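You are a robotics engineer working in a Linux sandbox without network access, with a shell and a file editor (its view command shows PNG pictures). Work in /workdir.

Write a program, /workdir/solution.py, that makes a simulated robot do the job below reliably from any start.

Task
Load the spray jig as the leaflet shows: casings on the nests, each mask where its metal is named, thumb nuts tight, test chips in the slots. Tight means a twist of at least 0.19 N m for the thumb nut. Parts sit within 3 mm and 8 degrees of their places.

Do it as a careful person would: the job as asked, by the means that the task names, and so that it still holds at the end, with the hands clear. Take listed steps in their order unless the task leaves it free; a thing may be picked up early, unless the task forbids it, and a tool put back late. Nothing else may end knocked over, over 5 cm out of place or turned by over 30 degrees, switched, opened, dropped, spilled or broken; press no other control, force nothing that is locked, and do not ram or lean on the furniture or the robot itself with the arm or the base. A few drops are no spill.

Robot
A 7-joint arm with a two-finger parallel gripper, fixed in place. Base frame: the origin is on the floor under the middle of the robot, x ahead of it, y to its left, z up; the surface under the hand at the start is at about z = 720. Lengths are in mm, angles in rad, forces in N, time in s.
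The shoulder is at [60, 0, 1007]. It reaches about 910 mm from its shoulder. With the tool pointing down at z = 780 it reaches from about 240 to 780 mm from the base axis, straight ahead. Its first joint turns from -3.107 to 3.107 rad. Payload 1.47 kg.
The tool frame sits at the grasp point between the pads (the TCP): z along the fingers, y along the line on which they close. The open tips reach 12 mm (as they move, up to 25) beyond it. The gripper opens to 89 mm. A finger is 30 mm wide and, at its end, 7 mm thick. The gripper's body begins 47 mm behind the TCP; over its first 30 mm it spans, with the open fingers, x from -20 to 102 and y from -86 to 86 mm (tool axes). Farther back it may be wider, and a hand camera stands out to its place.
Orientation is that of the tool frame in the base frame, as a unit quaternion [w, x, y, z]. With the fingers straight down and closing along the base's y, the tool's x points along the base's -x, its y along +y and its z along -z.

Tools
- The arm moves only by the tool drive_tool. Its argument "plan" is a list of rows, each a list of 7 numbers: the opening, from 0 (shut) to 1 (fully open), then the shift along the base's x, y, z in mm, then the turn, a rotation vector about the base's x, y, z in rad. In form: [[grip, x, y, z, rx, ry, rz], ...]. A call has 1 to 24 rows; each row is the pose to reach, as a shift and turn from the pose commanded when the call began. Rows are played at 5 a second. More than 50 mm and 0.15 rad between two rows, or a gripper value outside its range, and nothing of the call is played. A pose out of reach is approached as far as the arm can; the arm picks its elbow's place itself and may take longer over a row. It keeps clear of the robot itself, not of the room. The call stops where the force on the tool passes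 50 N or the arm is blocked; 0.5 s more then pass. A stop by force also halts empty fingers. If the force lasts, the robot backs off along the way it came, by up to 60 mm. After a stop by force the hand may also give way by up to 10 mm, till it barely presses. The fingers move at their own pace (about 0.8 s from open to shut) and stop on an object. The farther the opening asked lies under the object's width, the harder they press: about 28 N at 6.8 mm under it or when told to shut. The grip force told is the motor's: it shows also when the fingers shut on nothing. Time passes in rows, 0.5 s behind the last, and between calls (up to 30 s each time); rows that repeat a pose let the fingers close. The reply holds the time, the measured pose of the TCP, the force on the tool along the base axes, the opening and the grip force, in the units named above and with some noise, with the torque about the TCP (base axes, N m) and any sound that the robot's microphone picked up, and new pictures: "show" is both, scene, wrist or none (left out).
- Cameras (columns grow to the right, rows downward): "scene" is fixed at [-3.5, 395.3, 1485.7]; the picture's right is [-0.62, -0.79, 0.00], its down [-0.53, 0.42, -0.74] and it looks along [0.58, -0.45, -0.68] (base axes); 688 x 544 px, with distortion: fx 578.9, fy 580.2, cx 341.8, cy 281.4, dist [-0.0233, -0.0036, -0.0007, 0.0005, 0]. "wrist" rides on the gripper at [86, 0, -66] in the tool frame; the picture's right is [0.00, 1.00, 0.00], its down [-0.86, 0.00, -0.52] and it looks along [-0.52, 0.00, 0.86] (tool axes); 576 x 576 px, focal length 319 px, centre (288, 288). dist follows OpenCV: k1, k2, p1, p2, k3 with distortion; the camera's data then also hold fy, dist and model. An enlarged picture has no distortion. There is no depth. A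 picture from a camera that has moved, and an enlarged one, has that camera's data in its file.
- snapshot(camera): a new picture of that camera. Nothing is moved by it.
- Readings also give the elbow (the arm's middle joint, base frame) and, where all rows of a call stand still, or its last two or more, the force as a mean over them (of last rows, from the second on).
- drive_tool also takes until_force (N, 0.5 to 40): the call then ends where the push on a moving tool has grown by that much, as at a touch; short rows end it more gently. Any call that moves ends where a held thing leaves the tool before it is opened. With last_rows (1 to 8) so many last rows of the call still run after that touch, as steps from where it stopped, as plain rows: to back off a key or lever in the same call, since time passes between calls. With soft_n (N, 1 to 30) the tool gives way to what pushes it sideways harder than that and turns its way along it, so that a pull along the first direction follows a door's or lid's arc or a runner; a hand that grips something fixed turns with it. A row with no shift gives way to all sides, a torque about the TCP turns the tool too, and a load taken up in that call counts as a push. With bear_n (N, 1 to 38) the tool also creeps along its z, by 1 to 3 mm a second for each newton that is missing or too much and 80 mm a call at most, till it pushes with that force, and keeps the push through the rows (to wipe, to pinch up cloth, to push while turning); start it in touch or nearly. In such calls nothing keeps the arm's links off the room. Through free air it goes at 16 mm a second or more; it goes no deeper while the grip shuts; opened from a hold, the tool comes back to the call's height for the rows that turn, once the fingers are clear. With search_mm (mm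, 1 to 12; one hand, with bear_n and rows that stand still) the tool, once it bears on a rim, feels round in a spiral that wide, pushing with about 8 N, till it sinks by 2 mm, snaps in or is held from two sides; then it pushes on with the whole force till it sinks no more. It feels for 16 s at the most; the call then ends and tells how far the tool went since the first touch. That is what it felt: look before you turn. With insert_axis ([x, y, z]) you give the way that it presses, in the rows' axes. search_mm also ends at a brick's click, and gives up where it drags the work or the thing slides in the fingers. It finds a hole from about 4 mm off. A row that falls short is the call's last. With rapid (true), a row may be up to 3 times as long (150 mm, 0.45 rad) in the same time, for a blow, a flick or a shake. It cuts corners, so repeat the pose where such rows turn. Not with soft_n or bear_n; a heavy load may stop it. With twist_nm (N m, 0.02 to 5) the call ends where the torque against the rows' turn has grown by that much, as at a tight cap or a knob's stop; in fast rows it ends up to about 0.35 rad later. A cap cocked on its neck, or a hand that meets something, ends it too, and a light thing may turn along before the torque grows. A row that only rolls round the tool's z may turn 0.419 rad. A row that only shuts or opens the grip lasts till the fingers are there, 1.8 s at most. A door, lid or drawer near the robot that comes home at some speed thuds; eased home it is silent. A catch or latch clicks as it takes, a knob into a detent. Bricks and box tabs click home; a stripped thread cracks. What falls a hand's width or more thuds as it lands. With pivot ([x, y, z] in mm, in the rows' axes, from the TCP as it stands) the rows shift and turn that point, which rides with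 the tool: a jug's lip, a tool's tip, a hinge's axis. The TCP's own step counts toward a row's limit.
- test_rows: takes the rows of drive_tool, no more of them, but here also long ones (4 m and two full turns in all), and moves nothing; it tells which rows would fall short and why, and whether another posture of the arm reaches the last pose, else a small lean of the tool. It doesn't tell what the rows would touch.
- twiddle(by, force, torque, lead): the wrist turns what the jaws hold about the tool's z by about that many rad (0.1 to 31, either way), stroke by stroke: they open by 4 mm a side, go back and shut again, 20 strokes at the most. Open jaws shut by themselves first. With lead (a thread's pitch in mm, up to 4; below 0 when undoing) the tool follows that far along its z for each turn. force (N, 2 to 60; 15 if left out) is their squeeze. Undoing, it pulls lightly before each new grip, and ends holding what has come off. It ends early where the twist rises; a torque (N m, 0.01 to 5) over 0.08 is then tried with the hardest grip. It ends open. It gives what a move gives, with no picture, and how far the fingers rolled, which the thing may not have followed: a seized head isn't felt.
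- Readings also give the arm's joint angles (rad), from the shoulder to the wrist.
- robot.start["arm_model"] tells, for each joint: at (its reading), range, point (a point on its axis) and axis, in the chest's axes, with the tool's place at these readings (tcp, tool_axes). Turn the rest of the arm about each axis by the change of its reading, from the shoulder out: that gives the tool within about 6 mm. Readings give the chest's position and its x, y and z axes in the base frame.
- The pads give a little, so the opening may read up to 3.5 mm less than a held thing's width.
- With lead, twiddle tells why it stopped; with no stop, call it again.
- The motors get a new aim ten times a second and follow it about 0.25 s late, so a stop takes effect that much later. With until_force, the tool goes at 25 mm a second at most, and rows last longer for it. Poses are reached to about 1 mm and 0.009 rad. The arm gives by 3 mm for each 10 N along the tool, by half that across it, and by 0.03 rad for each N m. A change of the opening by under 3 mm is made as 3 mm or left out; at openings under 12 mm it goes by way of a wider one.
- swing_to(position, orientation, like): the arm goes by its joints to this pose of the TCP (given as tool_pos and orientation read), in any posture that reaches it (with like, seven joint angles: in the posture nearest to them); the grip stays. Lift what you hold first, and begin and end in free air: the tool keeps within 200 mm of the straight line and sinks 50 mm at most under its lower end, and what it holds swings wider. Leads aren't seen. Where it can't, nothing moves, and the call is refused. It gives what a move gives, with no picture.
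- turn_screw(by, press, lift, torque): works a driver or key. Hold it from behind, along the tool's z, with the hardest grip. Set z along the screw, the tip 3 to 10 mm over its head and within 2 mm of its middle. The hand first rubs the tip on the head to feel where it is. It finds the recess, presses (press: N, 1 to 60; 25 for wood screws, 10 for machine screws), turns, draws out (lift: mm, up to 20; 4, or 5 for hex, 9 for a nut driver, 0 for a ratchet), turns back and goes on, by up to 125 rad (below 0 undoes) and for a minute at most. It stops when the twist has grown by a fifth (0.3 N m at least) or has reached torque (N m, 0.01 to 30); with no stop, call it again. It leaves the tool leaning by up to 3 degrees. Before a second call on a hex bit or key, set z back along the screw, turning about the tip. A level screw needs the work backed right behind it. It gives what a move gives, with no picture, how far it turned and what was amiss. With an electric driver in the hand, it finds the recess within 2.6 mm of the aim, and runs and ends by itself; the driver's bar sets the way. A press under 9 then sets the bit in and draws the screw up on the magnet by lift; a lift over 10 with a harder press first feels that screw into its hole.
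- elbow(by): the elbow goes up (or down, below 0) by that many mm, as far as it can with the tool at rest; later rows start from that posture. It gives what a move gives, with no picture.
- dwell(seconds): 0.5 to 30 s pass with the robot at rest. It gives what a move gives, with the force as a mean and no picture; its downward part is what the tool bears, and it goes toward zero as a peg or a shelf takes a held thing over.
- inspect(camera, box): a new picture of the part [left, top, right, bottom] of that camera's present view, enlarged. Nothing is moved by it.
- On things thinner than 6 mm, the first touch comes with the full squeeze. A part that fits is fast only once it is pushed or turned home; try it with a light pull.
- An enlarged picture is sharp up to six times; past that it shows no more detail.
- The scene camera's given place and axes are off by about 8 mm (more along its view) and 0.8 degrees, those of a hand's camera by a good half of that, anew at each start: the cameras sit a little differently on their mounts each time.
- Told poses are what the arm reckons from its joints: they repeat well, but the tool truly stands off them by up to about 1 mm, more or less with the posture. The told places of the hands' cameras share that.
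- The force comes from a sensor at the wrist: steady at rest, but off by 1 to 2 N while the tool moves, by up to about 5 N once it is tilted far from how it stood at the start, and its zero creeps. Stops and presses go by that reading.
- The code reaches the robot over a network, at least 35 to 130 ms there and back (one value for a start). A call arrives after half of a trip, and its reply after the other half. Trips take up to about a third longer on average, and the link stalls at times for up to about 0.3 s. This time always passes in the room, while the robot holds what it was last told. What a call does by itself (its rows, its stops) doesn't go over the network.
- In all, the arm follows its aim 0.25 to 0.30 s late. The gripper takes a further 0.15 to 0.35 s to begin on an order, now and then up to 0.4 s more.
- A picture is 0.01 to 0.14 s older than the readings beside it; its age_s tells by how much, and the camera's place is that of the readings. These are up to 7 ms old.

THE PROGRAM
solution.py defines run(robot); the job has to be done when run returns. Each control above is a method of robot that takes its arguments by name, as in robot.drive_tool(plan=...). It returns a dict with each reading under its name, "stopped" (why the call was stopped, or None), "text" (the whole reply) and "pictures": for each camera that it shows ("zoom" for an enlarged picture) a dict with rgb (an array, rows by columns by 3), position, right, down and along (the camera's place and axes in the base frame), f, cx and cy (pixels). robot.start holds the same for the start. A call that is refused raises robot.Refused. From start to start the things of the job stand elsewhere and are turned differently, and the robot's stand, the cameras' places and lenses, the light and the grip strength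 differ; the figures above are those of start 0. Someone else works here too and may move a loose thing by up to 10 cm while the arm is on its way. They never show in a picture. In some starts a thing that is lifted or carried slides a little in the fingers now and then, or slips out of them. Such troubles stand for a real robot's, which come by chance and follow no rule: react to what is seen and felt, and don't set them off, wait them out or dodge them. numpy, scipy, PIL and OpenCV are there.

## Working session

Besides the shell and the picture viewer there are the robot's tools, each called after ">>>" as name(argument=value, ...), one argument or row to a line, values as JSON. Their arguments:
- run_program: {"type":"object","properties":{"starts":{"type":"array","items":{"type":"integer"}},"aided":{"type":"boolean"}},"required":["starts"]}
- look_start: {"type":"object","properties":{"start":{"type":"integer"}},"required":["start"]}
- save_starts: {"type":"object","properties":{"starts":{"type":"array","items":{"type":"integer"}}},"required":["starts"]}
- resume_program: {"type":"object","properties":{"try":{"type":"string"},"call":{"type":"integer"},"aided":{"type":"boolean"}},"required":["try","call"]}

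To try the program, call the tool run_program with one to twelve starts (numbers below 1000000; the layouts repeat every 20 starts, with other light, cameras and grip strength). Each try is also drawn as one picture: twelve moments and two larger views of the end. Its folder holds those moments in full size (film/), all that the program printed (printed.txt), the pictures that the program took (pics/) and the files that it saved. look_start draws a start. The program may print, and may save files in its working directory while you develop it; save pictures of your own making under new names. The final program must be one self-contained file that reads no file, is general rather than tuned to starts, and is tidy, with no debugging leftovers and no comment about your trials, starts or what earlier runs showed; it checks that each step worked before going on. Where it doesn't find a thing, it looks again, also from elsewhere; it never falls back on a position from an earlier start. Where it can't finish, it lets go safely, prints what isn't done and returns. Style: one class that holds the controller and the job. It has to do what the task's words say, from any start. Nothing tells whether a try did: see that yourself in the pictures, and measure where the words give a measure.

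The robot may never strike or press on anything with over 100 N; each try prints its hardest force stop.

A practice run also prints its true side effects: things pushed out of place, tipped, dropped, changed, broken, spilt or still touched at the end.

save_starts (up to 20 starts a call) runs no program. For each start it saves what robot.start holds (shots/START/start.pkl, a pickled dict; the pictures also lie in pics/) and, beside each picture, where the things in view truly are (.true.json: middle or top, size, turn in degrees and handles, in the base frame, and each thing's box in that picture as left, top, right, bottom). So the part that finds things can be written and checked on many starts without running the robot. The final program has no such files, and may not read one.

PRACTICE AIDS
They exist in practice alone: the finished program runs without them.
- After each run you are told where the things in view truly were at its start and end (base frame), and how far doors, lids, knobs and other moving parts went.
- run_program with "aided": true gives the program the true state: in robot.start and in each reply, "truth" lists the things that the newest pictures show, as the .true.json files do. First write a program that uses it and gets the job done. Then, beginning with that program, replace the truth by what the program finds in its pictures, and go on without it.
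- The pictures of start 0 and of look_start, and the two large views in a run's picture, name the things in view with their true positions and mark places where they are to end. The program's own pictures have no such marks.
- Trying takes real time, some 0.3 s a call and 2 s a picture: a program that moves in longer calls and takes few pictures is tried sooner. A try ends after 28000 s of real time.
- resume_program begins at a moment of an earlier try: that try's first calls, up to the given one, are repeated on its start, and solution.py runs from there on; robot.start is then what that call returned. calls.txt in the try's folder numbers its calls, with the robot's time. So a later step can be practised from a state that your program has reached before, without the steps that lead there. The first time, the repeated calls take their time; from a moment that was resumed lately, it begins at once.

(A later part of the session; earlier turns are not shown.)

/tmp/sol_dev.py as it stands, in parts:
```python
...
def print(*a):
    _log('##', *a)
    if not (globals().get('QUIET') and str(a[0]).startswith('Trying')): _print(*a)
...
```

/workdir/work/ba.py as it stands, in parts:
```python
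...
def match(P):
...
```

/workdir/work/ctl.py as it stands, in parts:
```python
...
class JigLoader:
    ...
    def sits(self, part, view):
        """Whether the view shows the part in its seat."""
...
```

```bash
cd /workdir; for d in runs/04[0-6]_start*; do [ -f $d/log.txt ] && grep -B1 " catch_thread" $d/log.txt | grep -v "^--" | paste - - | sed "s/  */ /g; s|^|${d#runs/} |" ; done | awk '{print}' > /tmp/ct.txt; wc -l /tmp/ct.txt; python3 - <<'E'
import re
rows=[]
for l in open('/tmp/ct.txt'):
    a,b=l.rstrip('\n').split('\t')
    m=re.match(r'(\S+) (\d+)/(\d+) (\w+) (.*)',a); n=re.match(r'(\d+)/(\d+) catch_thread (\w+)',b)
    same = m and m.group(3)==n.group(2) and m.group(4)=='feel_to'
    if n.group(3)=='True' and not same: print('NOSTOP',l)
    if same:
        v=re.findall(r'-?\d+\.?\d*',m.group(5)); rows.append([float(x) for x in v[:6]])
    if n.group(3)=='False': print(l[:200])
import numpy as np
r=np.array(rows); print(len(r)); print(np.percentile(r[:,2],[0,5,25,50,75,95,100]))
E
for d in runs/04[0-6]_start*; do [ -f $d/log.txt ] && grep -A1 " catch_thread" $d/log.txt | grep lower_in | sed "s/  */ /g" ; done | python3 -c "
import sys,re,numpy as np
print(len(sys.stdin.readlines()))"
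grep -E "lower_in|feel_to|see_in_hand" runs/046_start69/log.txt | sed 's/  */ /g' | awk -F/ '$1>=560 && $1<=730' | cut -c1-130
```

```text
99 /tmp/ct.txt
NOSTOP 042_start40 377/262 drive SHORT [-0.1 0. -5. -0. -0. 0. ] [-0.302, 0.649, -0.024, 1.639, 0.016, 0.867, 1.052] [2.7, -0.9, -6.0] clock: 377.2 | tool_pos: [629.9, -190.6, 793.8] | orientation: [0.004, 0.77, -0.638, -0.006] | contact_force: [2.7, -0.9, -6.0] | ft_torque: [-0.01, -0.11, 0.03] | openin	377/262 catch_thread True [ 0.04 0.22 19.83 138.17 -114.64 -1.08] [2.7, -0.9, -6.0]

NOSTOP 042_start40 587/299 feel_to [0.13 0.6 2.26] [0.7, 0.9, 0.1]	594/302 catch_thread True [ -0.44 0.28 20.08 -155.85 89.83 -0.36] [-1.2, -2.0, -4.1]

NOSTOP 042_start40 833/351 drive SHORT [ 0. 0. -5. -0.16 -0.04 -0. ] [0.117, 0.545, -0.171, 1.833, 0.136, 0.756, 0.904] [3.6, 0.2, -5.3] clock: 833.3 | tool_pos: [629.8, -20.9, 794.4] | orientation: [-0.007, 0.87, -0.493, 0.008] | contact_force: [3.6, 0.2, -5.3] | ft_torque: [-0.06, 0.03, 0.01] | opening: 	833/351 catch_thread True [ -0.49 -0.01 20.19 -155.91 88.34 -1.43] [3.6, 0.2, -5.3]

NOSTOP 042_start41 356/255 drive SHORT [ 0. 0.1 -5. -0.11 0.23 -0.5 ] [-0.099, 0.67, -0.272, 1.632, 0.22, 0.885, 0.888] [5.0, -0.8, -2.9] clock: 356.1 | tool_pos: [630.3, -190.7, 794.4] | orientation: [0.001, 0.782, -0.624, -0.007] | contact_force: [5.0, -0.8, -2.9] | ft_torque: [-0.08, -0.18, 0.01] | openi	356/255 catch_thread True [ 0.16 0.15 19.71 140.56 -112.25 -1.26] [5.0, -0.8, -2.9]

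NOSTOP 042_start41 588/301 feel_to [-0.02 0.23 2.25] [0.6, -0.5, 0.1]	594/304 catch_thread True [ -0.32 0.49 19.49 -153.16 94.11 0.72] [1.8, -0.9, -5.3]

NOSTOP 042_start41 829/350 drive SHORT [ 0. 0. -5. -0.1 0.06 -0. ] [0.136, 0.555, -0.195, 1.815, 0.154, 0.778, 0.972] [2.3, -1.0, -4.6] clock: 829.2 | tool_pos: [630.1, -21.1, 794.9] | orientation: [-0.004, 0.849, -0.528, 0.002] | contact_force: [2.3, -1.0, -4.6] | ft_torque: [0.13, 0.08, 0.01] | opening:	829/350 catch_thread True [ -0.28 0.25 20.21 -152.34 95.01 -0.36] [2.3, -1.0, -4.6]

NOSTOP 042_start42 362/263 drive SHORT [ 0. 0.1 -5. -0.07 -0.09 0. ] [-0.12, 0.661, -0.241, 1.639, 0.175, 0.873, 0.93] [3.2, -0.9, -6.1] clock: 361.9 | tool_pos: [630.1, -190.3, 794.8] | orientation: [0.008, 0.779, -0.627, -0.002] | contact_force: [3.2, -0.9, -6.1] | ft_torque: [0.0, -0.05, 0.01] | opening	362/263 catch_thread True [ 0.26 1.08 20.37 139.47 -112.33 -0.36] [3.2, -0.9, -6.1]

NOSTOP 042_start42 820/359 drive SHORT [-0.1 0. -5. 0. 0. 0. ] [0.113, 0.562, -0.171, 1.794, 0.129, 0.808, 0.991] [5.6, 0.2, -4.2] clock: 819.8 | tool_pos: [629.5, -20.4, 794.2] | orientation: [0.002, 0.849, -0.528, -0.006] | contact_force: [5.6, 0.2, -4.2] | ft_torque: [-0.01, -0.21, 0.01] | opening	820/359 catch_thread True [ 1.31 -0.15 20.9 152.54 -95.12 -1.08] [5.6, 0.2, -4.2]

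NOSTOP 042_start43 597/309 feel_to [-0.26 -0.29 1.71] [-0.2, -0.7, 0.6]	604/312 catch_thread True [ -0.87 1.01 20.42 152.81 -94.47 0.72] [1.6, -0.9, -7.3]

NOSTOP 042_start44 379/261 drive SHORT [ 0. 0.1 -5. -0.07 -0.09 -0.16] [-0.12, 0.667, -0.243, 1.632, 0.188, 0.881, 0.937] [4.8, -2.9, -3.9] clock: 378.7 | tool_pos: [630.9, -189.8, 794.6] | orientation: [0.004, 0.773, -0.634, -0.006] | contact_force: [4.8, -2.9, -3.9] | ft_torque: [0.02, -0.14, 0.03] | openin	379/261 catch_thread True [ -0.19 -0.23 20.16 138.98 -113.66 -1.08] [4.8, -2.9, -3.9]

NOSTOP 042_start44 596/301 feel_to [-0.24 0.22 2.12] [-0.9, 0.1, -0.7]	603/304 catch_thread True [ -0.23 0.05 17.86 -154.69 92.01 2.16] [5.0, -2.2, -3.2]

NOSTOP 042_start44 847/353 drive SHORT [-0.1 0. -5. -0.06 -0.1 -0. ] [0.129, 0.553, -0.183, 1.82, 0.14, 0.768, 0.979] [5.0, -1.4, -4.0] clock: 846.8 | tool_pos: [630.2, -20.0, 793.3] | orientation: [-0.003, 0.851, -0.525, 0.005] | contact_force: [5.0, -1.4, -4.0] | ft_torque: [0.05, -0.12, -0.01] | openin	847/353 catch_thread True [ -0.84 -0.06 18.72 -152.96 94.24 -0.9 ] [5.0, -1.4, -4.0]

NOSTOP 042_start45 609/309 drive SHORT [-0.1 0. -5. -0.04 0.16 0. ] [-0.017, 0.597, -0.188, 1.742, 0.136, 0.831, 0.782] [4.5, -1.1, -3.9] clock: 609.1 | tool_pos: [630.7, -105.8, 794.3] | orientation: [0.005, 0.865, -0.502, -0.006] | contact_force: [4.5, -1.1, -3.9] | ft_torque: [-0.01, -0.05, 0.0] | openin	609/309 catch_thread True [ 0.31 -0.08 20.37 155.18 -90.07 -1.08] [4.5, -1.1, -3.9]

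NOSTOP 042_start45 834/356 drive SHORT [-0.2 0. -5. 0.04 -0.16 0.06] [0.112, 0.541, -0.169, 1.848, 0.161, 0.735, 0.923] [5.7, -1.3, -3.3] clock: 834.5 | tool_pos: [629.4, -20.5, 792.7] | orientation: [-0.016, 0.86, -0.511, 0.009] | contact_force: [5.7, -1.3, -3.3] | ft_torque: [0.02, -0.08, 0.02] | opening:	834/356 catch_thread True [ -0.86 -0.32 18.46 -153.17 91. -1.6 ] [5.7, -1.3, -3.3]

NOSTOP 042_start46 399/265 drive SHORT [-0.1 0. -5. 0. 0. -0. ] [-0.208, 0.635, -0.129, 1.674, 0.084, 0.826, 0.944] [5.7, -2.0, -4.1] clock: 399.2 | tool_pos: [629.8, -189.1, 794.2] | orientation: [0.005, 0.792, -0.61, 0.008] | contact_force: [5.7, -2.0, -4.1] | ft_torque: [-0.02, -0.12, 0.0] | opening:	399/265 catch_thread True [ -0.46 0.83 19.93 142.16 -109.47 1.44] [5.7, -2.0, -4.1]

NOSTOP 042_start46 843/348 feel_to [ 0.43 -0.27 3.85] [-1.0, 0.4, 1.0]	849/351 catch_thread True [ 0.5 -0.04 21.57 151.1 -96.76 -1.08] [4.4, 0.9, -4.4]

NOSTOP 042_start47 424/298 feel_to [-0.11 0.54 1.93] [0.5, 1.0, 0.3]	430/301 catch_thread True [ -0.14 0.76 20.38 -139.23 112.62 -1.07] [3.5, -0.8, -4.6]

NOSTOP 042_start47 666/350 drive SHORT [ 0. 0. -5. -0.1 0.06 -0. ] [0.002, 0.576, -0.208, 1.791, 0.155, 0.773, 0.817] [2.8, 0.0, -5.1] clock: 666.2 | tool_pos: [629.3, -105.0, 793.5] | orientation: [-0.002, 0.853, -0.522, 0.01] | contact_force: [2.8, 0.0, -5.1] | ft_torque: [-0.08, -0.04, -0.02] | openin	666/350 catch_thread True [ -0.7 0.69 19.89 -153.31 93.87 -1.8 ] [2.8, 0.0, -5.1]

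NOSTOP 042_start47 888/393 drive SHORT [ 0. 0. -5. 0. -0. 0.1] [0.113, 0.553, -0.173, 1.82, 0.157, 0.773, 0.916] [2.3, 0.7, -5.6] clock: 888.4 | tool_pos: [629.7, -20.6, 793.4] | orientation: [-0.011, 0.862, -0.506, -0.001] | contact_force: [2.3, 0.7, -5.6] | ft_torque: [-0.13, -0.16, -0.04] | openi	888/393 catch_thread True [ -0.39 -0.13 20.02 -154.11 90.54 0.18] [2.3, 0.7, -5.6]

NOSTOP 042_start48 918/406 drive SHORT [-0.1 0. -5. 0.13 -0.22 -0. ] [0.15, 0.569, -0.208, 1.785, 0.141, 0.817, 0.991] [5.7, -0.3, -4.4] clock: 918.3 | tool_pos: [630.5, -20.3, 795.4] | orientation: [0.007, 0.848, -0.53, -0.005] | contact_force: [5.7, -0.3, -4.4] | ft_torque: [0.0, -0.14, 0.0] | opening: 2	918/406 catch_thread True [ -0.27 -0.31 21.23 151.87 -95.12 -0.89] [5.7, -0.3, -4.4]

NOSTOP 042_start49 396/280 drive SHORT [-0.1 0. -5. 0. 0. 0. ] [-0.099, 0.668, -0.265, 1.63, 0.199, 0.887, 0.944] [4.9, -2.1, -3.6] clock: 396.3 | tool_pos: [630.8, -189.1, 795.1] | orientation: [0.007, 0.77, -0.638, -0.006] | contact_force: [4.9, -2.1, -3.6] | ft_torque: [-0.06, -0.09, 0.01] | openin	396/280 catch_thread True [ 0.2 -0.26 20.66 138.01 -114.3 -1.08] [4.9, -2.1, -3.6]

NOSTOP 042_start49 835/364 feel_to [-0.48 0.26 1.79] [-1.3, 1.3, 0.0]	841/367 catch_thread True [ -0.63 -0.02 18.61 -153.73 93.63 -1.26] [6.0, 0.9, -4.9]

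NOSTOP 045_start50 496/310 drive SHORT [ 0. 0. -5. 0. -0. 0.] [-0.147, 0.63, -0.206, 1.709, 0.182, 0.785, 0.96] [3.7, -2.5, -3.2] clock: 495.6 | tool_pos: [628.8, -189.1, 791.9] | orientation: [-0.01, 0.765, -0.643, 0.015] | contact_force: [3.7, -2.5, -3.2] | ft_torque: [-0.02, -0.08, 0.05] | openin	496/310 catch_thread True [ -1.16 -0.43 19.26 -137.4 114.48 -2.69] [3.7, -2.5, -3.2]

NOSTOP 045_start50 706/347 feel_to [-0.53 0.41 1.95] [0.0, 0.6, -0.5]	712/350 catch_thread True [ -0.78 -0.26 20.26 -154.31 90.44 -0.18] [5.7, -1.5, -3.8]

NOSTOP 045_start50 926/390 drive SHORT [ 0. 0. -5. -0.1 0.06 -0.16] [0.138, 0.567, -0.19, 1.794, 0.127, 0.805, 0.908] [5.5, -1.8, -2.7] clock: 926.4 | tool_pos: [629.6, -19.8, 792.8] | orientation: [0.007, 0.872, -0.489, -0.003] | contact_force: [5.5, -1.8, -2.7] | ft_torque: [-0.04, -0.21, -0.01] | openi	926/390 catch_thread True [ -0.31 -0.36 20.02 156.23 -87.77 -0.54] [5.5, -1.8, -2.7]

NOSTOP 045_start52 353/254 drive SHORT [-0.1 0. -5. -0.07 -0.09 0. ] [-0.302, 0.641, -0.024, 1.656, 0.021, 0.846, 1.049] [4.6, -1.6, -4.0] clock: 353.3 | tool_pos: [629.4, -190.8, 794.0] | orientation: [0.0, 0.77, -0.638, -0.001] | contact_force: [4.6, -1.6, -4.0] | ft_torque: [0.0, -0.07, 0.03] | opening: 2	353/254 catch_thread True [ 0.28 -0.03 20.5 -138.64 114.8 0.18] [4.6, -1.6, -4.0]

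NOSTOP 045_start53 382/261 drive SHORT [ 0. 0.1 -5. -0. -0. -0.09] [-0.159, 0.681, -0.201, 1.599, 0.154, 0.916, 0.918] [4.4, -2.7, -3.2] clock: 381.5 | tool_pos: [630.8, -190.5, 793.1] | orientation: [0.008, 0.786, -0.618, -0.018] | contact_force: [4.4, -2.7, -3.2] | ft_torque: [0.06, -0.2, 0.04] | opening	382/261 catch_thread True [ 0.6 -0.14 19.21 140.86 -110.55 -3.22] [4.4, -2.7, -3.2]

NOSTOP 045_start53 626/310 drive SHORT [ 0. 0. -5. -0.06 -0.1 0. ] [-0.012, 0.592, -0.197, 1.758, 0.15, 0.812, 0.792] [3.6, -2.4, -2.6] clock: 625.9 | tool_pos: [629.9, -105.4, 792.8] | orientation: [0.001, 0.86, -0.51, -0.002] | contact_force: [3.6, -2.4, -2.6] | ft_torque: [0.1, -0.04, 0.01] | opening: 	626/310 catch_thread True [ -0.43 0.26 18.99 154.68 -91.84 -0.36] [3.6, -2.4, -2.6]

NOSTOP 045_start53 873/359 drive SHORT [ 0. 0. -5. -0. 0. 0.] [0.136, 0.579, -0.192, 1.77, 0.124, 0.834, 0.951] [3.5, 0.6, -3.4] clock: 873.4 | tool_pos: [630.6, -20.3, 793.4] | orientation: [0.013, 0.862, -0.507, -0.01] | contact_force: [3.5, 0.6, -3.4] | ft_torque: [0.16, -0.13, 0.04] | opening: 	873/359 catch_thread True [ 0.44 0.54 19.61 153.78 -90.64 -1.78] [3.5, 0.6, -3.4]

NOSTOP 045_start54 832/344 drive SHORT [ 0. 0. -5. -0.04 0.16 0.16] [0.138, 0.541, -0.192, 1.841, 0.162, 0.754, 0.951] [4.9, 1.0, -3.0] clock: 832.3 | tool_pos: [627.6, -18.9, 794.5] | orientation: [-0.01, 0.854, -0.521, 0.005] | contact_force: [4.9, 1.0, -3.0] | ft_torque: [-0.06, -0.09, -0.02] | opening	832/344 catch_thread True [ 0.31 0.3 22.4 -152.77 93.01 -0.9 ] [4.9, 1.0, -3.0]

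NOSTOP 045_start55 385/277 drive SHORT [-0.1 0. -5. -0.02 0.16 0.16] [-0.112, 0.637, -0.246, 1.702, 0.209, 0.794, 0.915] [3.7, -1.4, -5.4] clock: 384.8 | tool_pos: [629.3, -189.6, 792.2] | orientation: [-0.008, 0.774, -0.633, 0.015] | contact_force: [3.7, -1.4, -5.4] | ft_torque: [-0.03, 0.06, 0.04] | openin	385/277 catch_thread True [ -0.98 0.45 17.53 -138.73 113.22 -2.69] [3.7, -1.4, -5.4]

NOSTOP 045_start55 642/329 feel_to [0.86 0.28 3.53] [1.3, 0.3, 0.3]	648/332 catch_thread True [ 1.01 0.36 22.17 -153.89 92.48 -0. ] [3.2, 0.0, -2.4]

NOSTOP 045_start55 887/381 drive SHORT [-0.4 0. -5. 0. -0. -0.1] [0.129, 0.548, -0.182, 1.82, 0.119, 0.771, 0.941] [5.7, 0.6, -3.1] clock: 887.0 | tool_pos: [629.9, -20.7, 795.7] | orientation: [0.002, 0.865, -0.502, 0.008] | contact_force: [5.7, 0.6, -3.1] | ft_torque: [0.04, 0.0, -0.01] | opening: 2	887/381 catch_thread True [ 1.23 -1.11 22.24 155.48 -90.23 1.44] [5.7, 0.6, -3.1]

NOSTOP 045_start56 671/348 drive SHORT [ 0. -0.1 -5. 0.16 0.04 -0.06] [0.01, 0.59, -0.216, 1.765, 0.15, 0.801, 0.82] [6.3, -1.5, -4.1] clock: 670.8 | tool_pos: [630.0, -105.9, 792.9] | orientation: [0.005, 0.853, -0.521, 0.003] | contact_force: [6.3, -1.5, -4.1] | ft_torque: [-0.16, -0.02, -0.03] | openi	671/348 catch_thread True [ -0.4 0.77 19.18 152.96 -93.8 0.54] [6.3, -1.5, -4.1]

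NOSTOP 045_start56 985/450 drive SHORT [ 0. 0.1 -5. -0.1 0.06 0. ] [-0.155, 0.559, 0.131, 1.798, -0.091, 0.799, 1.11] [4.4, -1.8, -4.5] clock: 985.2 | tool_pos: [630.4, -21.7, 794.5] | orientation: [0.0, 0.855, -0.519, -0.004] | contact_force: [4.4, -1.8, -4.5] | ft_torque: [-0.13, -0.14, 0.0] | opening: 	985/450 catch_thread True [ -0.52 -0.13 20.89 153.69 -93.69 -0.72] [4.4, -1.8, -4.5]

NOSTOP 045_start57 406/268 drive SHORT [-0.1 0. -5. -0. 0. 0. ] [-0.133, 0.644, -0.225, 1.672, 0.19, 0.836, 0.93] [5.2, -2.3, -3.4] clock: 406.0 | tool_pos: [630.0, -189.1, 794.7] | orientation: [-0.005, 0.774, -0.633, 0.004] | contact_force: [5.2, -2.3, -3.4] | ft_torque: [-0.06, -0.02, -0.02] | open	406/268 catch_thread True [ -0.37 0.55 19.84 -139.13 113.29 -0.72] [5.2, -2.3, -3.4]

NOSTOP 045_start57 847/351 drive SHORT [ 0. 0. -5. -0.1 0.06 0.06] [0.129, 0.548, -0.182, 1.826, 0.141, 0.768, 0.956] [4.6, -0.9, -5.4] clock: 847.2 | tool_pos: [629.4, -18.9, 794.9] | orientation: [-0.005, 0.857, -0.516, 0.005] | contact_force: [4.6, -0.9, -5.4] | ft_torque: [-0.01, 0.06, -0.02] | openin	847/351 catch_thread True [ -1.1 0.41 20.13 -153.72 92.54 -0.9 ] [4.6, -0.9, -5.4]

NOSTOP 045_start58 908/375 feel_to [-0.54 0.54 2.25] [-1.6, 0.3, 0.6]	915/378 catch_thread True [ -0.61 0.3 20.56 -152.14 95.11 -1.08] [5.3, 0.7, -3.7]

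NOSTOP 046_start60 378/261 drive SHORT [ 0. 0. -5. 0. 0. -0.] [-0.122, 0.66, -0.236, 1.641, 0.169, 0.874, 0.888] [3.5, -2.5, -3.8] clock: 378.0 | tool_pos: [630.1, -189.2, 795.4] | orientation: [0.008, 0.793, -0.609, -0.003] | contact_force: [3.5, -2.5, -3.8] | ft_torque: [-0.04, -0.2, 0.0] | opening	378/261 catch_thread True [ -0.15 0.58 20.15 142.18 -108.88 -0.54] [3.5, -2.5, -3.8]

NOSTOP 046_start60 825/347 drive SHORT [-0.1 0. -5. 0.04 -0.16 -0. ] [0.136, 0.55, -0.194, 1.817, 0.15, 0.785, 0.953] [6.0, 0.6, -4.8] clock: 824.7 | tool_pos: [628.8, -19.1, 795.7] | orientation: [-0.003, 0.856, -0.517, 0.0] | contact_force: [6.0, 0.6, -4.8] | ft_torque: [-0.08, -0.02, -0.01] | opening:	825/347 catch_thread True [ 0.25 0.37 21.58 -153.87 92.74 -0. ] [6.0, 0.6, -4.8]

NOSTOP 046_start61 376/261 feel_to [-0.38 0.07 1.88] [0.0, 0.4, -0.2]	382/264 catch_thread True [ -0.28 0.23 19.75 140.91 -110.15 -0.72] [4.2, -1.3, -4.2]

NOSTOP 046_start61 833/356 drive SHORT [-0.1 0. -5. -0.26 0.01 -0. ] [0.091, 0.543, -0.145, 1.836, 0.133, 0.747, 0.864] [4.6, -0.7, -3.5] clock: 833.3 | tool_pos: [630.0, -20.4, 793.5] | orientation: [-0.012, 0.879, -0.476, 0.007] | contact_force: [4.6, -0.7, -3.5] | ft_torque: [0.02, -0.19, -0.04] | openin	833/356 catch_thread True [ -0.43 -0.32 19.14 -157. 85.19 -1.25] [4.6, -0.7, -3.5]

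NOSTOP 046_start62 865/364 drive SHORT [ 0. 0. -5. -0.16 -0.04 -0. ] [0.11, 0.548, -0.166, 1.836, 0.145, 0.747, 0.911] [4.6, -1.1, -3.1] clock: 864.9 | tool_pos: [629.9, -20.6, 791.7] | orientation: [-0.01, 0.866, -0.5, 0.007] | contact_force: [4.6, -1.1, -3.1] | ft_torque: [-0.11, -0.05, 0.02] | opening: 	865/364 catch_thread True [ -1.19 0.24 18.72 -154.92 89.36 -1.25] [4.6, -1.1, -3.1]

NOSTOP 046_start63 400/267 drive SHORT [ 0. 0. -5. 0. -0. -0.] [-0.361, 0.63, 0.045, 1.674, -0.035, 0.826, 1.016] [5.1, -2.3, -3.6] clock: 400.2 | tool_pos: [629.2, -191.2, 795.4] | orientation: [-0.003, 0.791, -0.612, 0.005] | contact_force: [5.1, -2.3, -3.6] | ft_torque: [-0.05, -0.05, 0.01] | openi	400/267 catch_thread True [ -0.58 0.5 20.18 -141.93 110.14 -0.9 ] [5.1, -2.3, -3.6]

NOSTOP 046_start63 634/313 drive SHORT [ 0. 0. -5. -0.26 0.01 0. ] [-0.016, 0.583, -0.195, 1.756, 0.147, 0.82, 0.752] [4.7, -1.7, -3.4] clock: 634.1 | tool_pos: [629.7, -106.4, 797.1] | orientation: [0.001, 0.87, -0.493, -0.002] | contact_force: [4.7, -1.7, -3.4] | ft_torque: [0.03, -0.2, -0.02] | opening	634/313 catch_thread True [ -0.42 0.19 21.7 156.33 -88.98 -0.36] [4.7, -1.7, -3.4]

NOSTOP 046_start64 392/260 drive SHORT [-0.1 0. -5. -0.09 0.07 -0.09] [-0.326, 0.651, 0.01, 1.639, -0.014, 0.86, 1.052] [4.2, -0.7, -2.3] clock: 392.5 | tool_pos: [631.5, -189.7, 793.3] | orientation: [0.004, 0.777, -0.63, -0.003] | contact_force: [4.2, -0.7, -2.3] | ft_torque: [-0.16, -0.15, -0.01] | openi	392/260 catch_thread True [ 0.06 0.37 19.1 139.96 -112.46 -0.54] [4.2, -0.7, -2.3]

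NOSTOP 046_start64 617/303 drive SHORT [-0.1 0. -5. 0.04 -0.16 0. ] [0.003, 0.595, -0.208, 1.747, 0.138, 0.822, 0.813] [4.7, -1.5, -4.1] clock: 616.9 | tool_pos: [631.9, -104.6, 794.5] | orientation: [0.008, 0.859, -0.513, 0.0] | contact_force: [4.7, -1.5, -4.1] | ft_torque: [0.01, -0.22, 0.03] | opening: 	617/303 catch_thread True [ -0.08 -0.34 20.46 153.73 -91.86 0. ] [4.7, -1.5, -4.1]

NOSTOP 046_start64 836/343 feel_to [0.4 0.06 2.45] [-1.0, -0.8, -0.3]	843/346 catch_thread True [ -1.39 -0.63 23.26 153.52 -93.53 0.36] [-1.0, -0.8, -1.1]

NOSTOP 046_start65 495/333 drive SHORT [ 0. 0.1 -5. 0. 0. -0.16] [-0.117, 0.656, -0.255, 1.663, 0.237, 0.845, 0.904] [4.2, -3.4, -3.4] clock: 494.8 | tool_pos: [629.4, -190.8, 792.4] | orientation: [-0.012, 0.77, -0.638, -0.001] | contact_force: [4.2, -3.4, -3.4] | ft_torque: [0.01, 0.05, -0.02] | openin	495/333 catch_thread True [ -0.61 -1.01 18.91 -137.64 113.86 0.18] [4.2, -3.4, -3.4]

NOSTOP 046_start65 715/376 drive SHORT [-0.1 0. -5. -0.1 0.06 0. ] [0.009, 0.592, -0.213, 1.756, 0.14, 0.817, 0.827] [6.7, -2.2, -5.0] clock: 714.6 | tool_pos: [629.5, -104.5, 793.3] | orientation: [0.01, 0.854, -0.519, -0.001] | contact_force: [6.7, -2.2, -5.0] | ft_torque: [0.03, 0.01, 0.01] | opening:	715/376 catch_thread True [ -0.76 0.99 19.78 152.94 -92.73 -0.18] [6.7, -2.2, -5.0]

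NOSTOP 046_start65 950/422 feel_to [-0.93 0.93 1.13] [0.3, -0.2, 0.0]	956/425 catch_thread True [ -0.27 1.36 18.88 151.34 -95.73 -1.25] [4.4, -0.9, -5.6]

NOSTOP 046_start66 614/324 drive SHORT [-0.1 0. -5. -0.1 0.06 0.16] [-0.014, 0.595, -0.201, 1.742, 0.168, 0.836, 0.796] [3.2, -1.2, -5.3] clock: 614.0 | tool_pos: [630.2, -106.1, 794.8] | orientation: [-0.002, 0.855, -0.519, -0.009] | contact_force: [3.2, -1.2, -5.3] | ft_torque: [0.09, -0.14, -0.01] | open	614/324 catch_thread True [ -0.09 -0.4 21.13 -153.73 93.17 1.62] [3.2, -1.2, -5.3]

NOSTOP 046_start66 832/364 drive SHORT [ 0. 0. -5. -0.04 0.16 0.1 ] [0.12, 0.572, -0.182, 1.78, 0.141, 0.822, 0.916] [3.0, -0.4, -3.2] clock: 831.8 | tool_pos: [630.0, -20.7, 793.4] | orientation: [0.003, 0.866, -0.5, -0.011] | contact_force: [3.0, -0.4, -3.2] | ft_torque: [0.1, -0.05, 0.0] | opening: 24	832/364 catch_thread True [ 0.01 0.36 19.52 155.58 -89.82 -1.98] [3.0, -0.4, -3.2]

NOSTOP 046_start67 385/266 drive SHORT [-0.1 0. -5. -0.15 -0.18 -0. ] [-0.264, 0.648, -0.08, 1.641, 0.084, 0.864, 1.011] [5.0, -2.6, -3.6] clock: 384.8 | tool_pos: [630.0, -191.3, 795.0] | orientation: [-0.006, 0.767, -0.641, -0.007] | contact_force: [5.0, -2.6, -3.6] | ft_torque: [-0.04, -0.03, 0.02] | open	385/266 catch_thread True [ -0.55 -0.9 21.36 -137.6 114.97 1.26] [5.0, -2.6, -3.6]

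NOSTOP 046_start67 628/315 drive SHORT [ 0. 0. -5. -0. -0. -0.] [-0.016, 0.578, -0.197, 1.777, 0.176, 0.792, 0.805] [5.7, -0.3, -2.8] clock: 627.8 | tool_pos: [629.5, -104.8, 794.6] | orientation: [-0.011, 0.85, -0.526, 0.001] | contact_force: [5.7, -0.3, -2.8] | ft_torque: [-0.08, 0.07, -0.02] | openin	628/315 catch_thread True [ -1.12 1.11 20.8 -151.94 94.13 -0.18] [5.7, -0.3, -2.8]

NOSTOP 046_start68 377/259 drive SHORT [-0.1 0. -5. -0.09 0.07 0.07] [-0.093, 0.649, -0.274, 1.677, 0.236, 0.829, 0.937] [5.4, -3.0, -2.8] clock: 376.8 | tool_pos: [630.1, -189.2, 794.0] | orientation: [-0.008, 0.763, -0.647, 0.007] | contact_force: [5.4, -3.0, -2.8] | ft_torque: [-0.03, 0.02, -0.01] | openi	377/259 catch_thread True [ -1.38 0.19 19.75 -136.71 115.67 -1.25] [5.4, -3.0, -2.8]

NOSTOP 046_start68 581/293 follow [ 0.2 -0.8 -0.1 0. 0. -0.01] [0.62 0.62]	593/299 catch_thread True [ -0.7 1.29 20.05 152.63 -95.19 -0.54] [6.7, -0.4, -4.6]

NOSTOP 046_start68 804/336 feel_to [-0.32 0.24 2.19] [0.6, -0.2, 0.2]	811/339 catch_thread True [ -0.85 -0.42 18.54 -150.88 95.82 1.25] [3.9, -0.7, -5.6]

NOSTOP 046_start69 365/261 drive SHORT [-0.1 0.1 -5. -0.16 -0.02 0. ] [-0.148, 0.661, -0.204, 1.63, 0.143, 0.885, 0.888] [5.7, -2.0, -4.1] clock: 364.9 | tool_pos: [629.8, -189.1, 794.9] | orientation: [0.01, 0.798, -0.602, -0.007] | contact_force: [5.7, -2.0, -4.1] | ft_torque: [-0.02, -0.19, 0.03] | openin	365/261 catch_thread True [ 0.79 0.13 22.21 142.88 -107.57 -1.25] [5.7, -2.0, -4.1]

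NOSTOP 046_start69 932/449 drive SHORT [-0.1 0. -5. 0.09 -0.31 0. ] [0.136, 0.569, -0.19, 1.784, 0.129, 0.822, 0.92] [5.2, 0.4, -3.4] clock: 932.3 | tool_pos: [630.1, -18.9, 794.8] | orientation: [0.008, 0.869, -0.495, -0.007] | contact_force: [5.2, 0.4, -3.4] | ft_torque: [0.07, -0.11, 0.01] | opening:	932/449 catch_thread True [ -0.07 0.84 20.94 155.5 -88.81 -1.25] [5.2, 0.4, -3.4]

NOSTOP 046_start70 845/369 drive SHORT [ 0. 0. -5. -0. -0. -0.] [0.122, 0.565, -0.182, 1.799, 0.15, 0.796, 0.925] [5.8, -1.2, -4.8] clock: 845.0 | tool_pos: [630.2, -20.4, 792.6] | orientation: [-0.003, 0.863, -0.506, -0.005] | contact_force: [5.8, -1.2, -4.8] | ft_torque: [0.04, -0.04, -0.01] | openi	845/369 catch_thread True [ -0.38 -0.38 19.1 -154.98 90.86 0.9 ] [5.8, -1.2, -4.8]

NOSTOP 046_start71 354/258 drive SHORT [-0.1 0.1 -5. -0.16 -0.01 -0.16] [-0.136, 0.66, -0.232, 1.639, 0.201, 0.873, 0.937] [4.5, -2.4, -3.6] clock: 353.9 | tool_pos: [630.0, -191.0, 794.9] | orientation: [-0.004, 0.769, -0.64, -0.006] | contact_force: [4.5, -2.4, -3.6] | ft_torque: [-0.11, -0.03, 0.01] | openi	354/258 catch_thread True [ -1. -1.12 20.54 -138.05 114.79 1.08] [4.5, -2.4, -3.6]

NOSTOP 046_start71 573/301 drive SHORT [-0.1 0. -5. -0.06 -0.1 -0.1 ] [-0.003, 0.586, -0.209, 1.756, 0.171, 0.819, 0.778] [2.7, -0.9, -2.5] clock: 573.1 | tool_pos: [630.0, -106.0, 795.9] | orientation: [-0.004, 0.859, -0.512, -0.003] | contact_force: [2.7, -0.9, -2.5] | ft_torque: [-0.13, -0.11, -0.01] | ope	573/301 catch_thread True [ -0.64 -0.13 21.68 -154.17 92.01 0.54] [2.7, -0.9, -2.5]

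046_start71 796/341 follow [-0.04 0.42 0.08 0. 0. -0.02] [0.74 0.74]	809/348 catch_thread False [ -0.03 -0.05 24.41 176.95 -28.28 1.44] [0.2, 1.0, -0.2]

046_start71 810/351 follow [ 0.31 -0.17 0.26 0. 0. 0.03] [0.73 0.73]	823/358 catch_thread False [ -0.39 -0.48 24.04 177.11 -28.04 0.72] [0.0, 0.8, -0.3]

046_start71 824/361 follow [-0.23 0.19 0.13 0. 0. -0.03] [0.72 0.72]	837/368 catch_thread False [ 0.19 -0.38 23.71 177.32 -28.13 1.08] [0.0, 0.9, -0.6]

33
[-6.3  -5.04 -5.   -5.   -5.   -4.86 -4.7 ]
99
599/306 see_in_hand [ 0.02 -0.03 -1.41 -1.55 0.59 1.93] [0.99 0.99 0.99 0.99 0.93 0.99]
604/310 feel_to [0.26 0.03 5.34] [0.2, -0.4, 0.9]
604/310 lower_in False [0.26 0.03 2.84] [0.2, -0.4, 0.9]
605/312 see_in_hand [-0. 0.01 0.01 0.08 0.02 2.88] [0.99 0.98 0.99 0.99 0.92 0.98]
609/316 feel_to [ 0.16 -0.05 5.19] [0.5, 0.0, 0.5]
609/316 lower_in False [ 0.16 -0.05 2.69] [0.5, 0.0, 0.5]
610/318 see_in_hand [ 0. -0.01 -0.01 0.12 0.07 2.49] [0.99 0.99 0.98 0.99 0.99 0.98]
615/322 feel_to [-0.07 0.11 5.27] [0.4, -0.1, 0.9]
615/322 lower_in False [-0.07 0.11 2.77] [0.4, -0.1, 0.9]
616/324 see_in_hand [-0. 0.01 0.01 -0.04 -0.03 1.69] [0.99 0.99 0.98 0.99 0.99 0.97]
620/328 feel_to [ 0.29 -0.26 5.61] [0.1, -0.3, 0.9]
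620/328 lower_in False [ 0.29 -0.26 3.11] [0.1, -0.3, 0.9]
621/330 see_in_hand [ 0.01 0. -0.01 -0. 0.16 0.46] [0.99 0.99 1. 0.99 0.99 0.98]
625/334 feel_to [ 0.66 -0.1 5.77] [0.2, 0.0, 0.5]
625/334 lower_in False [ 0.66 -0.1 3.27] [0.2, 0.0, 0.5]
626/336 see_in_hand [-0. -0. 0.01 0.03 -0.13 -0.3 ] [0.99 0.99 0.99 0.99 1. 0.98]
630/340 feel_to [-0.19 0.1 5.73] [-0.1, 0.2, 0.1]
630/340 lower_in False [-0.19 0.1 3.23] [-0.1, 0.2, 0.1]
632/342 see_in_hand [-0. -0.01 -0. 0.1 -0.04 -0.18] [0.99 0.99 0.99 0.99 0.99 0.97]
636/346 feel_to [-0.2 -0.29 5.58] [0.6, 0.2, 0.3]
636/346 lower_in False [-0.2 -0.29 3.08] [0.6, 0.2, 0.3]
637/348 see_in_hand [ 0. 0.01 -0. -0.05 0.01 0.17] [0.99 0.99 0.99 0.99 0.99 0.96]
641/352 feel_to [ 0.24 -0.09 5.91] [0.3, 0.1, 0.5]
641/352 lower_in False [ 0.24 -0.09 3.41] [0.3, 0.1, 0.5]
642/354 see_in_hand [ 0. 0.01 0. -0.01 0.02 0.07] [0.99 0.99 0.99 0.99 0.99 0.98]
646/358 feel_to [-0.32 -0.99 6.09] [0.2, -0.5, -0.3]
646/358 lower_in False [-0.32 -0.99 3.59] [0.2, -0.5, -0.3]
647/360 see_in_hand [ 0. -0.01 0.14 -0.02 0.07 -0.85] [0.99 0.99 0.99 0.99 0.99 0.98]
651/364 feel_to [0.74 0.28 5.84] [0.4, 0.1, 0.6]
651/364 lower_in False [0.74 0.28 3.34] [0.4, 0.1, 0.6]
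662/371 feel_to [-0.23 0.31 13.11] [0.1, 0.0, 0.6]
709/402 see_in_hand [-0. -0.04 -0.32 -0.96 -0.09 -1.76] [0.99 0.99 1. 1. 0.99 0.99]
714/406 feel_to [0.25 0.23 2.68] [0.5, 0.2, -0.1]
720/409 feel_to [ 0. 0. -5.] [1.3, 0.1, -0.2]
720/409 lower_in True [-0.15 0.03 -0.02] [1.3, 0.1, -0.2]
```

```bash
cd /workdir; cat > work/t26.py <<'E'
import re,glob,numpy as np,collections
st=collections.defaultdict(list); sits=collections.defaultdict(list)
for d in sorted(glob.glob('runs/04[2-7]_start*')):
    try: L=[re.sub(' +',' ',l.strip()) for l in open(d+'/log.txt')]
    except: continue
    kind=None; last=None
    for i,l in enumerate(L):
        m=re.match(r'(\d+)/(\d+) plan (.*?) \[.*stop (\d)',l)
        if m: kind=(m.group(3).split()[-1],m.group(4))
        m=re.match(r'(\d+)/(\d+) lower_in True \[(.*?)\]',l)
        if m:
            z=float(m.group(3).split()[2]); stopped=L[i-1].split()[0].split('/')[-1]==m.group(2) and 'feel_to' in L[i-1]
            st[kind].append((z,stopped,d[5:]))
            for k in L[i+1:i+3]:
                s=re.match(r'\S+ sits (\w+) \[(.*?)\] \[(.*?)\]',k)
                if s: sits[kind].append((float(s.group(3)),s.group(1),[float(x) for x in s.group(2).split()],d[5:]))
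for k,v in st.items():
    z=np.array([x[0] for x in v]); print(k,len(v),np.percentile(z,[0,2,10,50,90,100]).round(2),'nostop',[(x[0],x[2]) for x in v if not x[1]][:6] if k[0]!='nut' else '')
for k,v in sits.items():
    print(k,np.percentile([x[0] for x in v],[0,2,10,50,100]).round(2), np.abs([x[2] for x in v]).max(0))
for d in ['047_start132']:
    L=[re.sub(' +',' ',l.strip()) for l in open('runs/'+d+'/log.txt')]
    print('\n'.join(l[:170] for l in L[-32:]))
E
python3 work/t26.py; grep -n "CHIP\b\|CHIP_HEAD\|SLOTS" work/vis.py | head -20
```

```text
('casing', '0') 192 [-0.15  0.27  0.54  0.88  1.35  2.33] nostop [(-0.15, '042_start43')]
('mask', '0') 108 [-1.49 -0.59 -0.24  0.12  0.64  3.66] nostop [(-0.19, '042_start40'), (-0.0, '042_start42'), (-1.49, '046_start65')]
('nut', '0') 96 [-2.8  -2.36 -1.33 -0.52  0.54  1.56] nostop 
('chip', '0') 70 [-2.77 -0.82  0.03  0.48  0.87  1.23] nostop [(-0.63, '042_start49'), (-0.93, '046_start69'), (-0.55, '047_start130'), (-2.77, '047_start132'), (0.03, '047_start133')]
('mask', '1') 2 [-0.17 -0.17 -0.15 -0.06  0.04  0.06] nostop []
('nut', '1') 3 [-2.26 -2.16 -1.78  0.15  1.35  1.65] nostop 
('chip', '1') 3 [-0.07 -0.03  0.12  0.89  1.67  1.87] nostop []
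('casing', '0') [0.92 0.94 0.94 0.99 1.  ] [0.77 0.79 1.58 1.95 2.15 1.16]
('mask', '0') [0.92 0.93 0.96 0.99 1.  ] [1.13 1.01 2.11 6.74 2.28 0.39]
('chip', '0') [0.28 0.36 0.86 1.   1.  ] [0.7  2.98 1.2  2.37 0.48 7.09]
741/398 see_in_hand [-0.82 -0.09 1.38 -1.15 0.66 -0.51] [0.99 0.8 0.47 0.93 0.95]
741/399 follow [-0.16 0.28 0.04 0. 0. -0.06] [0.8 0.8]
745/402 feel_to [-0.36 -0.01 16.58] [0.0, 0.2, 1.0]
745/402 lower_in False [-0.36 -0.01 14.08] [0.0, 0.2, 1.0]
746/404 see_in_hand [-1.85 0.2 3.05 0.22 1.54 0.41] [0.99 0.77 0.93 0.89 0.94]
746/405 follow [0.09 0.19 0.03 0. 0. 0.03] [0.78 0.78]
750/408 feel_to [-0.22 -0.12 12.82] [0.6, -0.2, 0.5]
752/409 drive SHORT [ 0.8 -5.1 -3.1 -0.44 0.41 0.55] [0.864, 0.81, -0.73, 1.689, -0.061, 0.941, 1.868] [0.0, 1.2, 4.4] clock: 752.1 | tool_pos: [628.8, 50.6, 798.3] | ori
754/410 lower_in False [ 0.58 -5.32 6.92] [1.9, 1.1, 2.0]
754/412 see_in_hand [ 1.24 2.06 -1.83 -4.75 -3.11 -1.49] [0.99 0.96 0.99 0.96 0.94]
754/413 follow [-0.03 -0.29 -0.07 0. 0. 0.11] [0.72 0.73]
758/416 feel_to [-0.81 -0.14 15.27] [0.1, 0.0, 0.7]
758/416 lower_in False [-0.81 -0.14 12.77] [0.1, 0.0, 0.7]
759/418 see_in_hand [ 0.03 -0.58 0.89 0.82 1.79 0.99] [0.93 0.91 0.89 0.86 0.96]
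759/419 follow [-0.26 -0.22 -0.11 0. 0. -0.14] [0.74 0.74]
763/422 feel_to [ 0.6 0.42 14.61] [0.3, 0.0, 0.6]
765/423 drive SHORT [ 1.1 -6.2 -2.1 -0.22 0.14 -0.39] [0.913, 0.792, -0.761, 1.761, -0.096, 0.848, 1.922] [0.5, 0.9, 6.4] clock: 765.4 | tool_pos: [629.6, 51.9, 798.8] | 
767/424 lower_in False [ 1.3 -5.78 10.11] [1.3, -0.2, 2.9]
768/426 see_in_hand [ 0.64 3.03 -0.6 -1.83 -1.39 -1.09] [0.93 0.93 0.93 0.94 0.95]
768/427 follow [-0.02 0.59 -0.11 0. 0. 0.05] [0.67 0.67]
773/430 lower_in True [-0.59 0.41 -2.77] [0.2, 0.9, 0.4]
776/433 sits True [-0.11 -0.81 0.07 -0.55 0.03 -0.07] [0.88]
781/435 swing [1.068, 0.534, -0.915, 1.698, -0.227, 1.121, 1.887] -> [-0.279, -0.051, 0.089, 2.168, 0.093, 0.731, -0.248]
783/437 follow [-0.28 -0.32 0.46 0. 0. -0.12] [0.95 0.95]
783/437 sits True [ 0.7 0.23 0.21 -0.91 0.27 -0.11] [0.99]
783/437 sits True [-0.72 0.35 0.92 0.49 -0.09 -0.04] [0.97]
783/437 sits True [-0.52 -0.3 0.42 -0.42 0.15 -0.12] [1.]
783/437 sits True [-0.05 -0.48 0.61 2.25 0.06 0.55] [0.91]
783/437 sits True [-0.59 -0.89 -0.2 -0.13 -0.17 -0.16] [0.59]
783/437 check_jig [-0.26, 0.009, 0.072, 2.463, 0.344, 0.239, -0.506]
## The jig is loaded.
cpu 132
156:CHIP = shape(
160:CHIP_HEAD = shape("test chip", [chip_solid(-5.5)])
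166:SLOTS = (-137.2, 137.2)
179:    for y in SLOTS:
```

```bash
cd /workdir; cat > work/t27.py <<'E'
import re,glob,numpy as np
A=[];B=[]
for d in sorted(glob.glob('runs/04[2-7]_start*')):
    try: L=[re.sub(' +',' ',l.strip()) for l in open(d+'/log.txt')]
    except: continue
    idx=[i for i,l in enumerate(L) if 'check_jig' in l]
    if L and any('jig is loaded' in l for l in L):
        i=idx[-1]; s=[re.match(r'\S+ sits (\w+) \[(.*?)\] \[(.*?)\]',k) for k in L[i-5:i]]
        B.append((d[5:],[float(x.group(3)) for x in s if x]))
    kind=None
    for i,l in enumerate(L):
        m=re.match(r'(\d+)/(\d+) plan (.*?) \[.*stop (\d)',l)
        if m: kind=m.group(3).split()[-1]
        if 'lower_in True' in l and kind=='chip' and 'sits' in L[i+1]:
            s=re.match(r'\S+ sits (\w+) \[(.*?)\] \[(.*?)\]',L[i+1])
            if float(s.group(3))<0.93: print(d[5:],L[i][:70],L[i+1])
print([b for b in B if min(b[1])<0.85])
E
python3 work/t27.py; sed -n 148,190p work/vis.py
```

```text
042_start47 1133/455 lower_in True [0.36 0. 0.87] [-0.7, 0.6, 1.0] 1136/458 sits True [ 0.34 0.12 0.81 2.28 0.2 -0.2 ] [0.76]
042_start49 1076/412 lower_in True [0.11 0.09 0.59] [-0.2, 0.7, -0.1] 1078/415 sits True [ 0.37 -0.5 0.67 -0.97 -0.37 -0.49] [0.85]
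045_start54 1050/383 lower_in True [ 0.29 -0.17 0.89] [-0.2, 0.1, 0.9] 1053/386 sits True [ 0.38 0.29 0.98 -1.95 0.34 0.24] [0.81]
045_start57 1070/390 lower_in True [ 0.17 -0.2 0.74] [0.4, -0.7, 0.1] 1072/393 sits True [ 0.08 0.3 1.2 -1.98 -0.01 0.04] [0.86]
046_start66 1168/466 lower_in True [-0.04 -0.22 0.48] [0.0, -1.3, 1.2] 1171/469 sits False [ 0.3 -0.11 0.46 0.07 -0.04 -1.86] [0.28]
046_start69 1180/513 lower_in True [ 0.03 -0.58 -0.93] [-0.5, 0.8, 3.1] 1182/516 sits True [ 0.16 0.2 0.77 -2.3 -0.24 -1.74] [0.92]
047_start131 331/198 lower_in True [-0.04 -0.34 -0.39] [-0.2, -0.4, 0.5] 334/201 sits False [ 0.03 -2.98 -0.2 -0.19 0.22 -3.78] [0.34]
047_start132 443/257 lower_in True [-0.14 -0.23 0.48] [0.2, 0.2, 0.7] 446/260 sits False [-0.24 -2.57 -0.26 -0.1 -0.33 7.09] [0.4]
047_start132 773/430 lower_in True [-0.59 0.41 -2.77] [0.2, 0.9, 0.4] 776/433 sits True [-0.11 -0.81 0.07 -0.55 0.03 -0.07] [0.88]
047_start133 734/328 lower_in True [ 0.35 -0.05 0.03] [-1.1, 0.7, 3.9] 736/331 sits False [ 0.43 -1.3 0.22 -0.03 -0.03 -4.7 ] [0.39]
[('042_start41', [0.99, 1.0, 0.92, 0.83, 0.9]), ('042_start45', [0.99, 1.0, 0.91, 0.82, 0.93]), ('042_start48', [1.0, 0.83, 0.95, 0.93, 0.98]), ('042_start49', [1.0, 0.8, 0.92, 0.88, 0.98]), ('046_start66', [1.0, 0.83, 0.96, 0.91, 0.96]), ('046_start67', [1.0, 0.83, 0.94, 0.91, 0.99]), ('046_start68', [0.92, 1.0, 0.95, 0.81, 0.91]), ('046_start71', [0.99, 1.0, 0.84, 0.93, 0.89]), ('047_start132', [0.99, 0.97, 1.0, 0.91, 0.59]), ('047_start133', [0.98, 1.0, 0.97, 0.73, 1.0])]
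    "thumb nut",
    [np.vstack([arc((0, 0), *level) for level in ((8, -8), (12.35, -3), (12.35, 7), (11.9, 8))])],
    [(arc((0, 0), radius, z), np.sign(z) * Z)
     for radius, z in ((3.3, 8), (11.9, 8), (3.3, -8), (7.8, -8), (11.9, -3))],
    colour=(-1.0, 0.24, 0.14, 0.5), sure=0.74,
    grips=[grip((0, 0, 2), towards(heading), 26, 10 * Z) for heading in np.arange(12) * np.pi / 12],
    turns=spins(24), rests=[[-Z, *(tipped(0.45, i * np.pi / 4) for i in range(8))],
                            [tipped(1.85, i * np.pi / 4) for i in range(8)], [Z]])
CHIP = shape(
    "test chip", [chip_solid(-20)], colour=(0.3, 0.24, 0.12, 0.5), sure=0.87,
    grips=[grip((0, 0, z), X, 24, 15 * Z) for z in (12, -12)],
    turns=[pose(turn=np.pi * axis) for axis in (0 * Z, Z, X, Y)], rests=[[], [Y, -Y]])
CHIP_HEAD = shape("test chip", [chip_solid(-5.5)])
HOLDER = shape("chip holder", [block((0, 0), 50, 12, -9, 9)], [(rectangle((0, 0), 50, 12, 9), Z)],
               colour=(0.4, 0.27, 0.09, 0.35), turns=spins(2))
STAGES = ("casing", "mask", "nut", "chip")

STATIONS = (-85, 0, 85)
SLOTS = (-137.2, 137.2)
LABEL_X = -60.15


def jig_shape():
    """The jig stands on the mat, its origin under the middle stud and its y along the row."""
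    solids, marks = [block((-4.8, 0), 62, 149, 0, 10.2)], []
    for y in STATIONS:
        solids.append(block((0, y), 49.2, 24.2, 10.2, 13.1))
        corner = arc((19.55, 6.95), 5.3, 24.5, 60, 180, 7)
        nest = np.vstack([(42, 0, 24.5), corner, corner[::-1] * (1, -1, 1)])
        marks += [nest * (side, 1, 1) + y * Y for side in (1, -1)]
        marks += [rectangle((LABEL_X, y), 6.3, 25.2, 10.2), arc((0, y), 2.25, 39)]
    for y in SLOTS:
        marks += [rectangle((0, y), 18, 8, 25.7), rectangle((0, y), 12.26, 1.63, 25.7)]
    return shape("jig", solids, [(loop, Z) for loop in marks], shown=0.2)


JIG = jig_shape()


def reach_of_tips(opening):
    """How far the finger tips stand beyond the TCP; they swing on links as they open."""
    return np.sqrt(55 ** 2 - (opening / 2 - 9) ** 2) - 30.04
```

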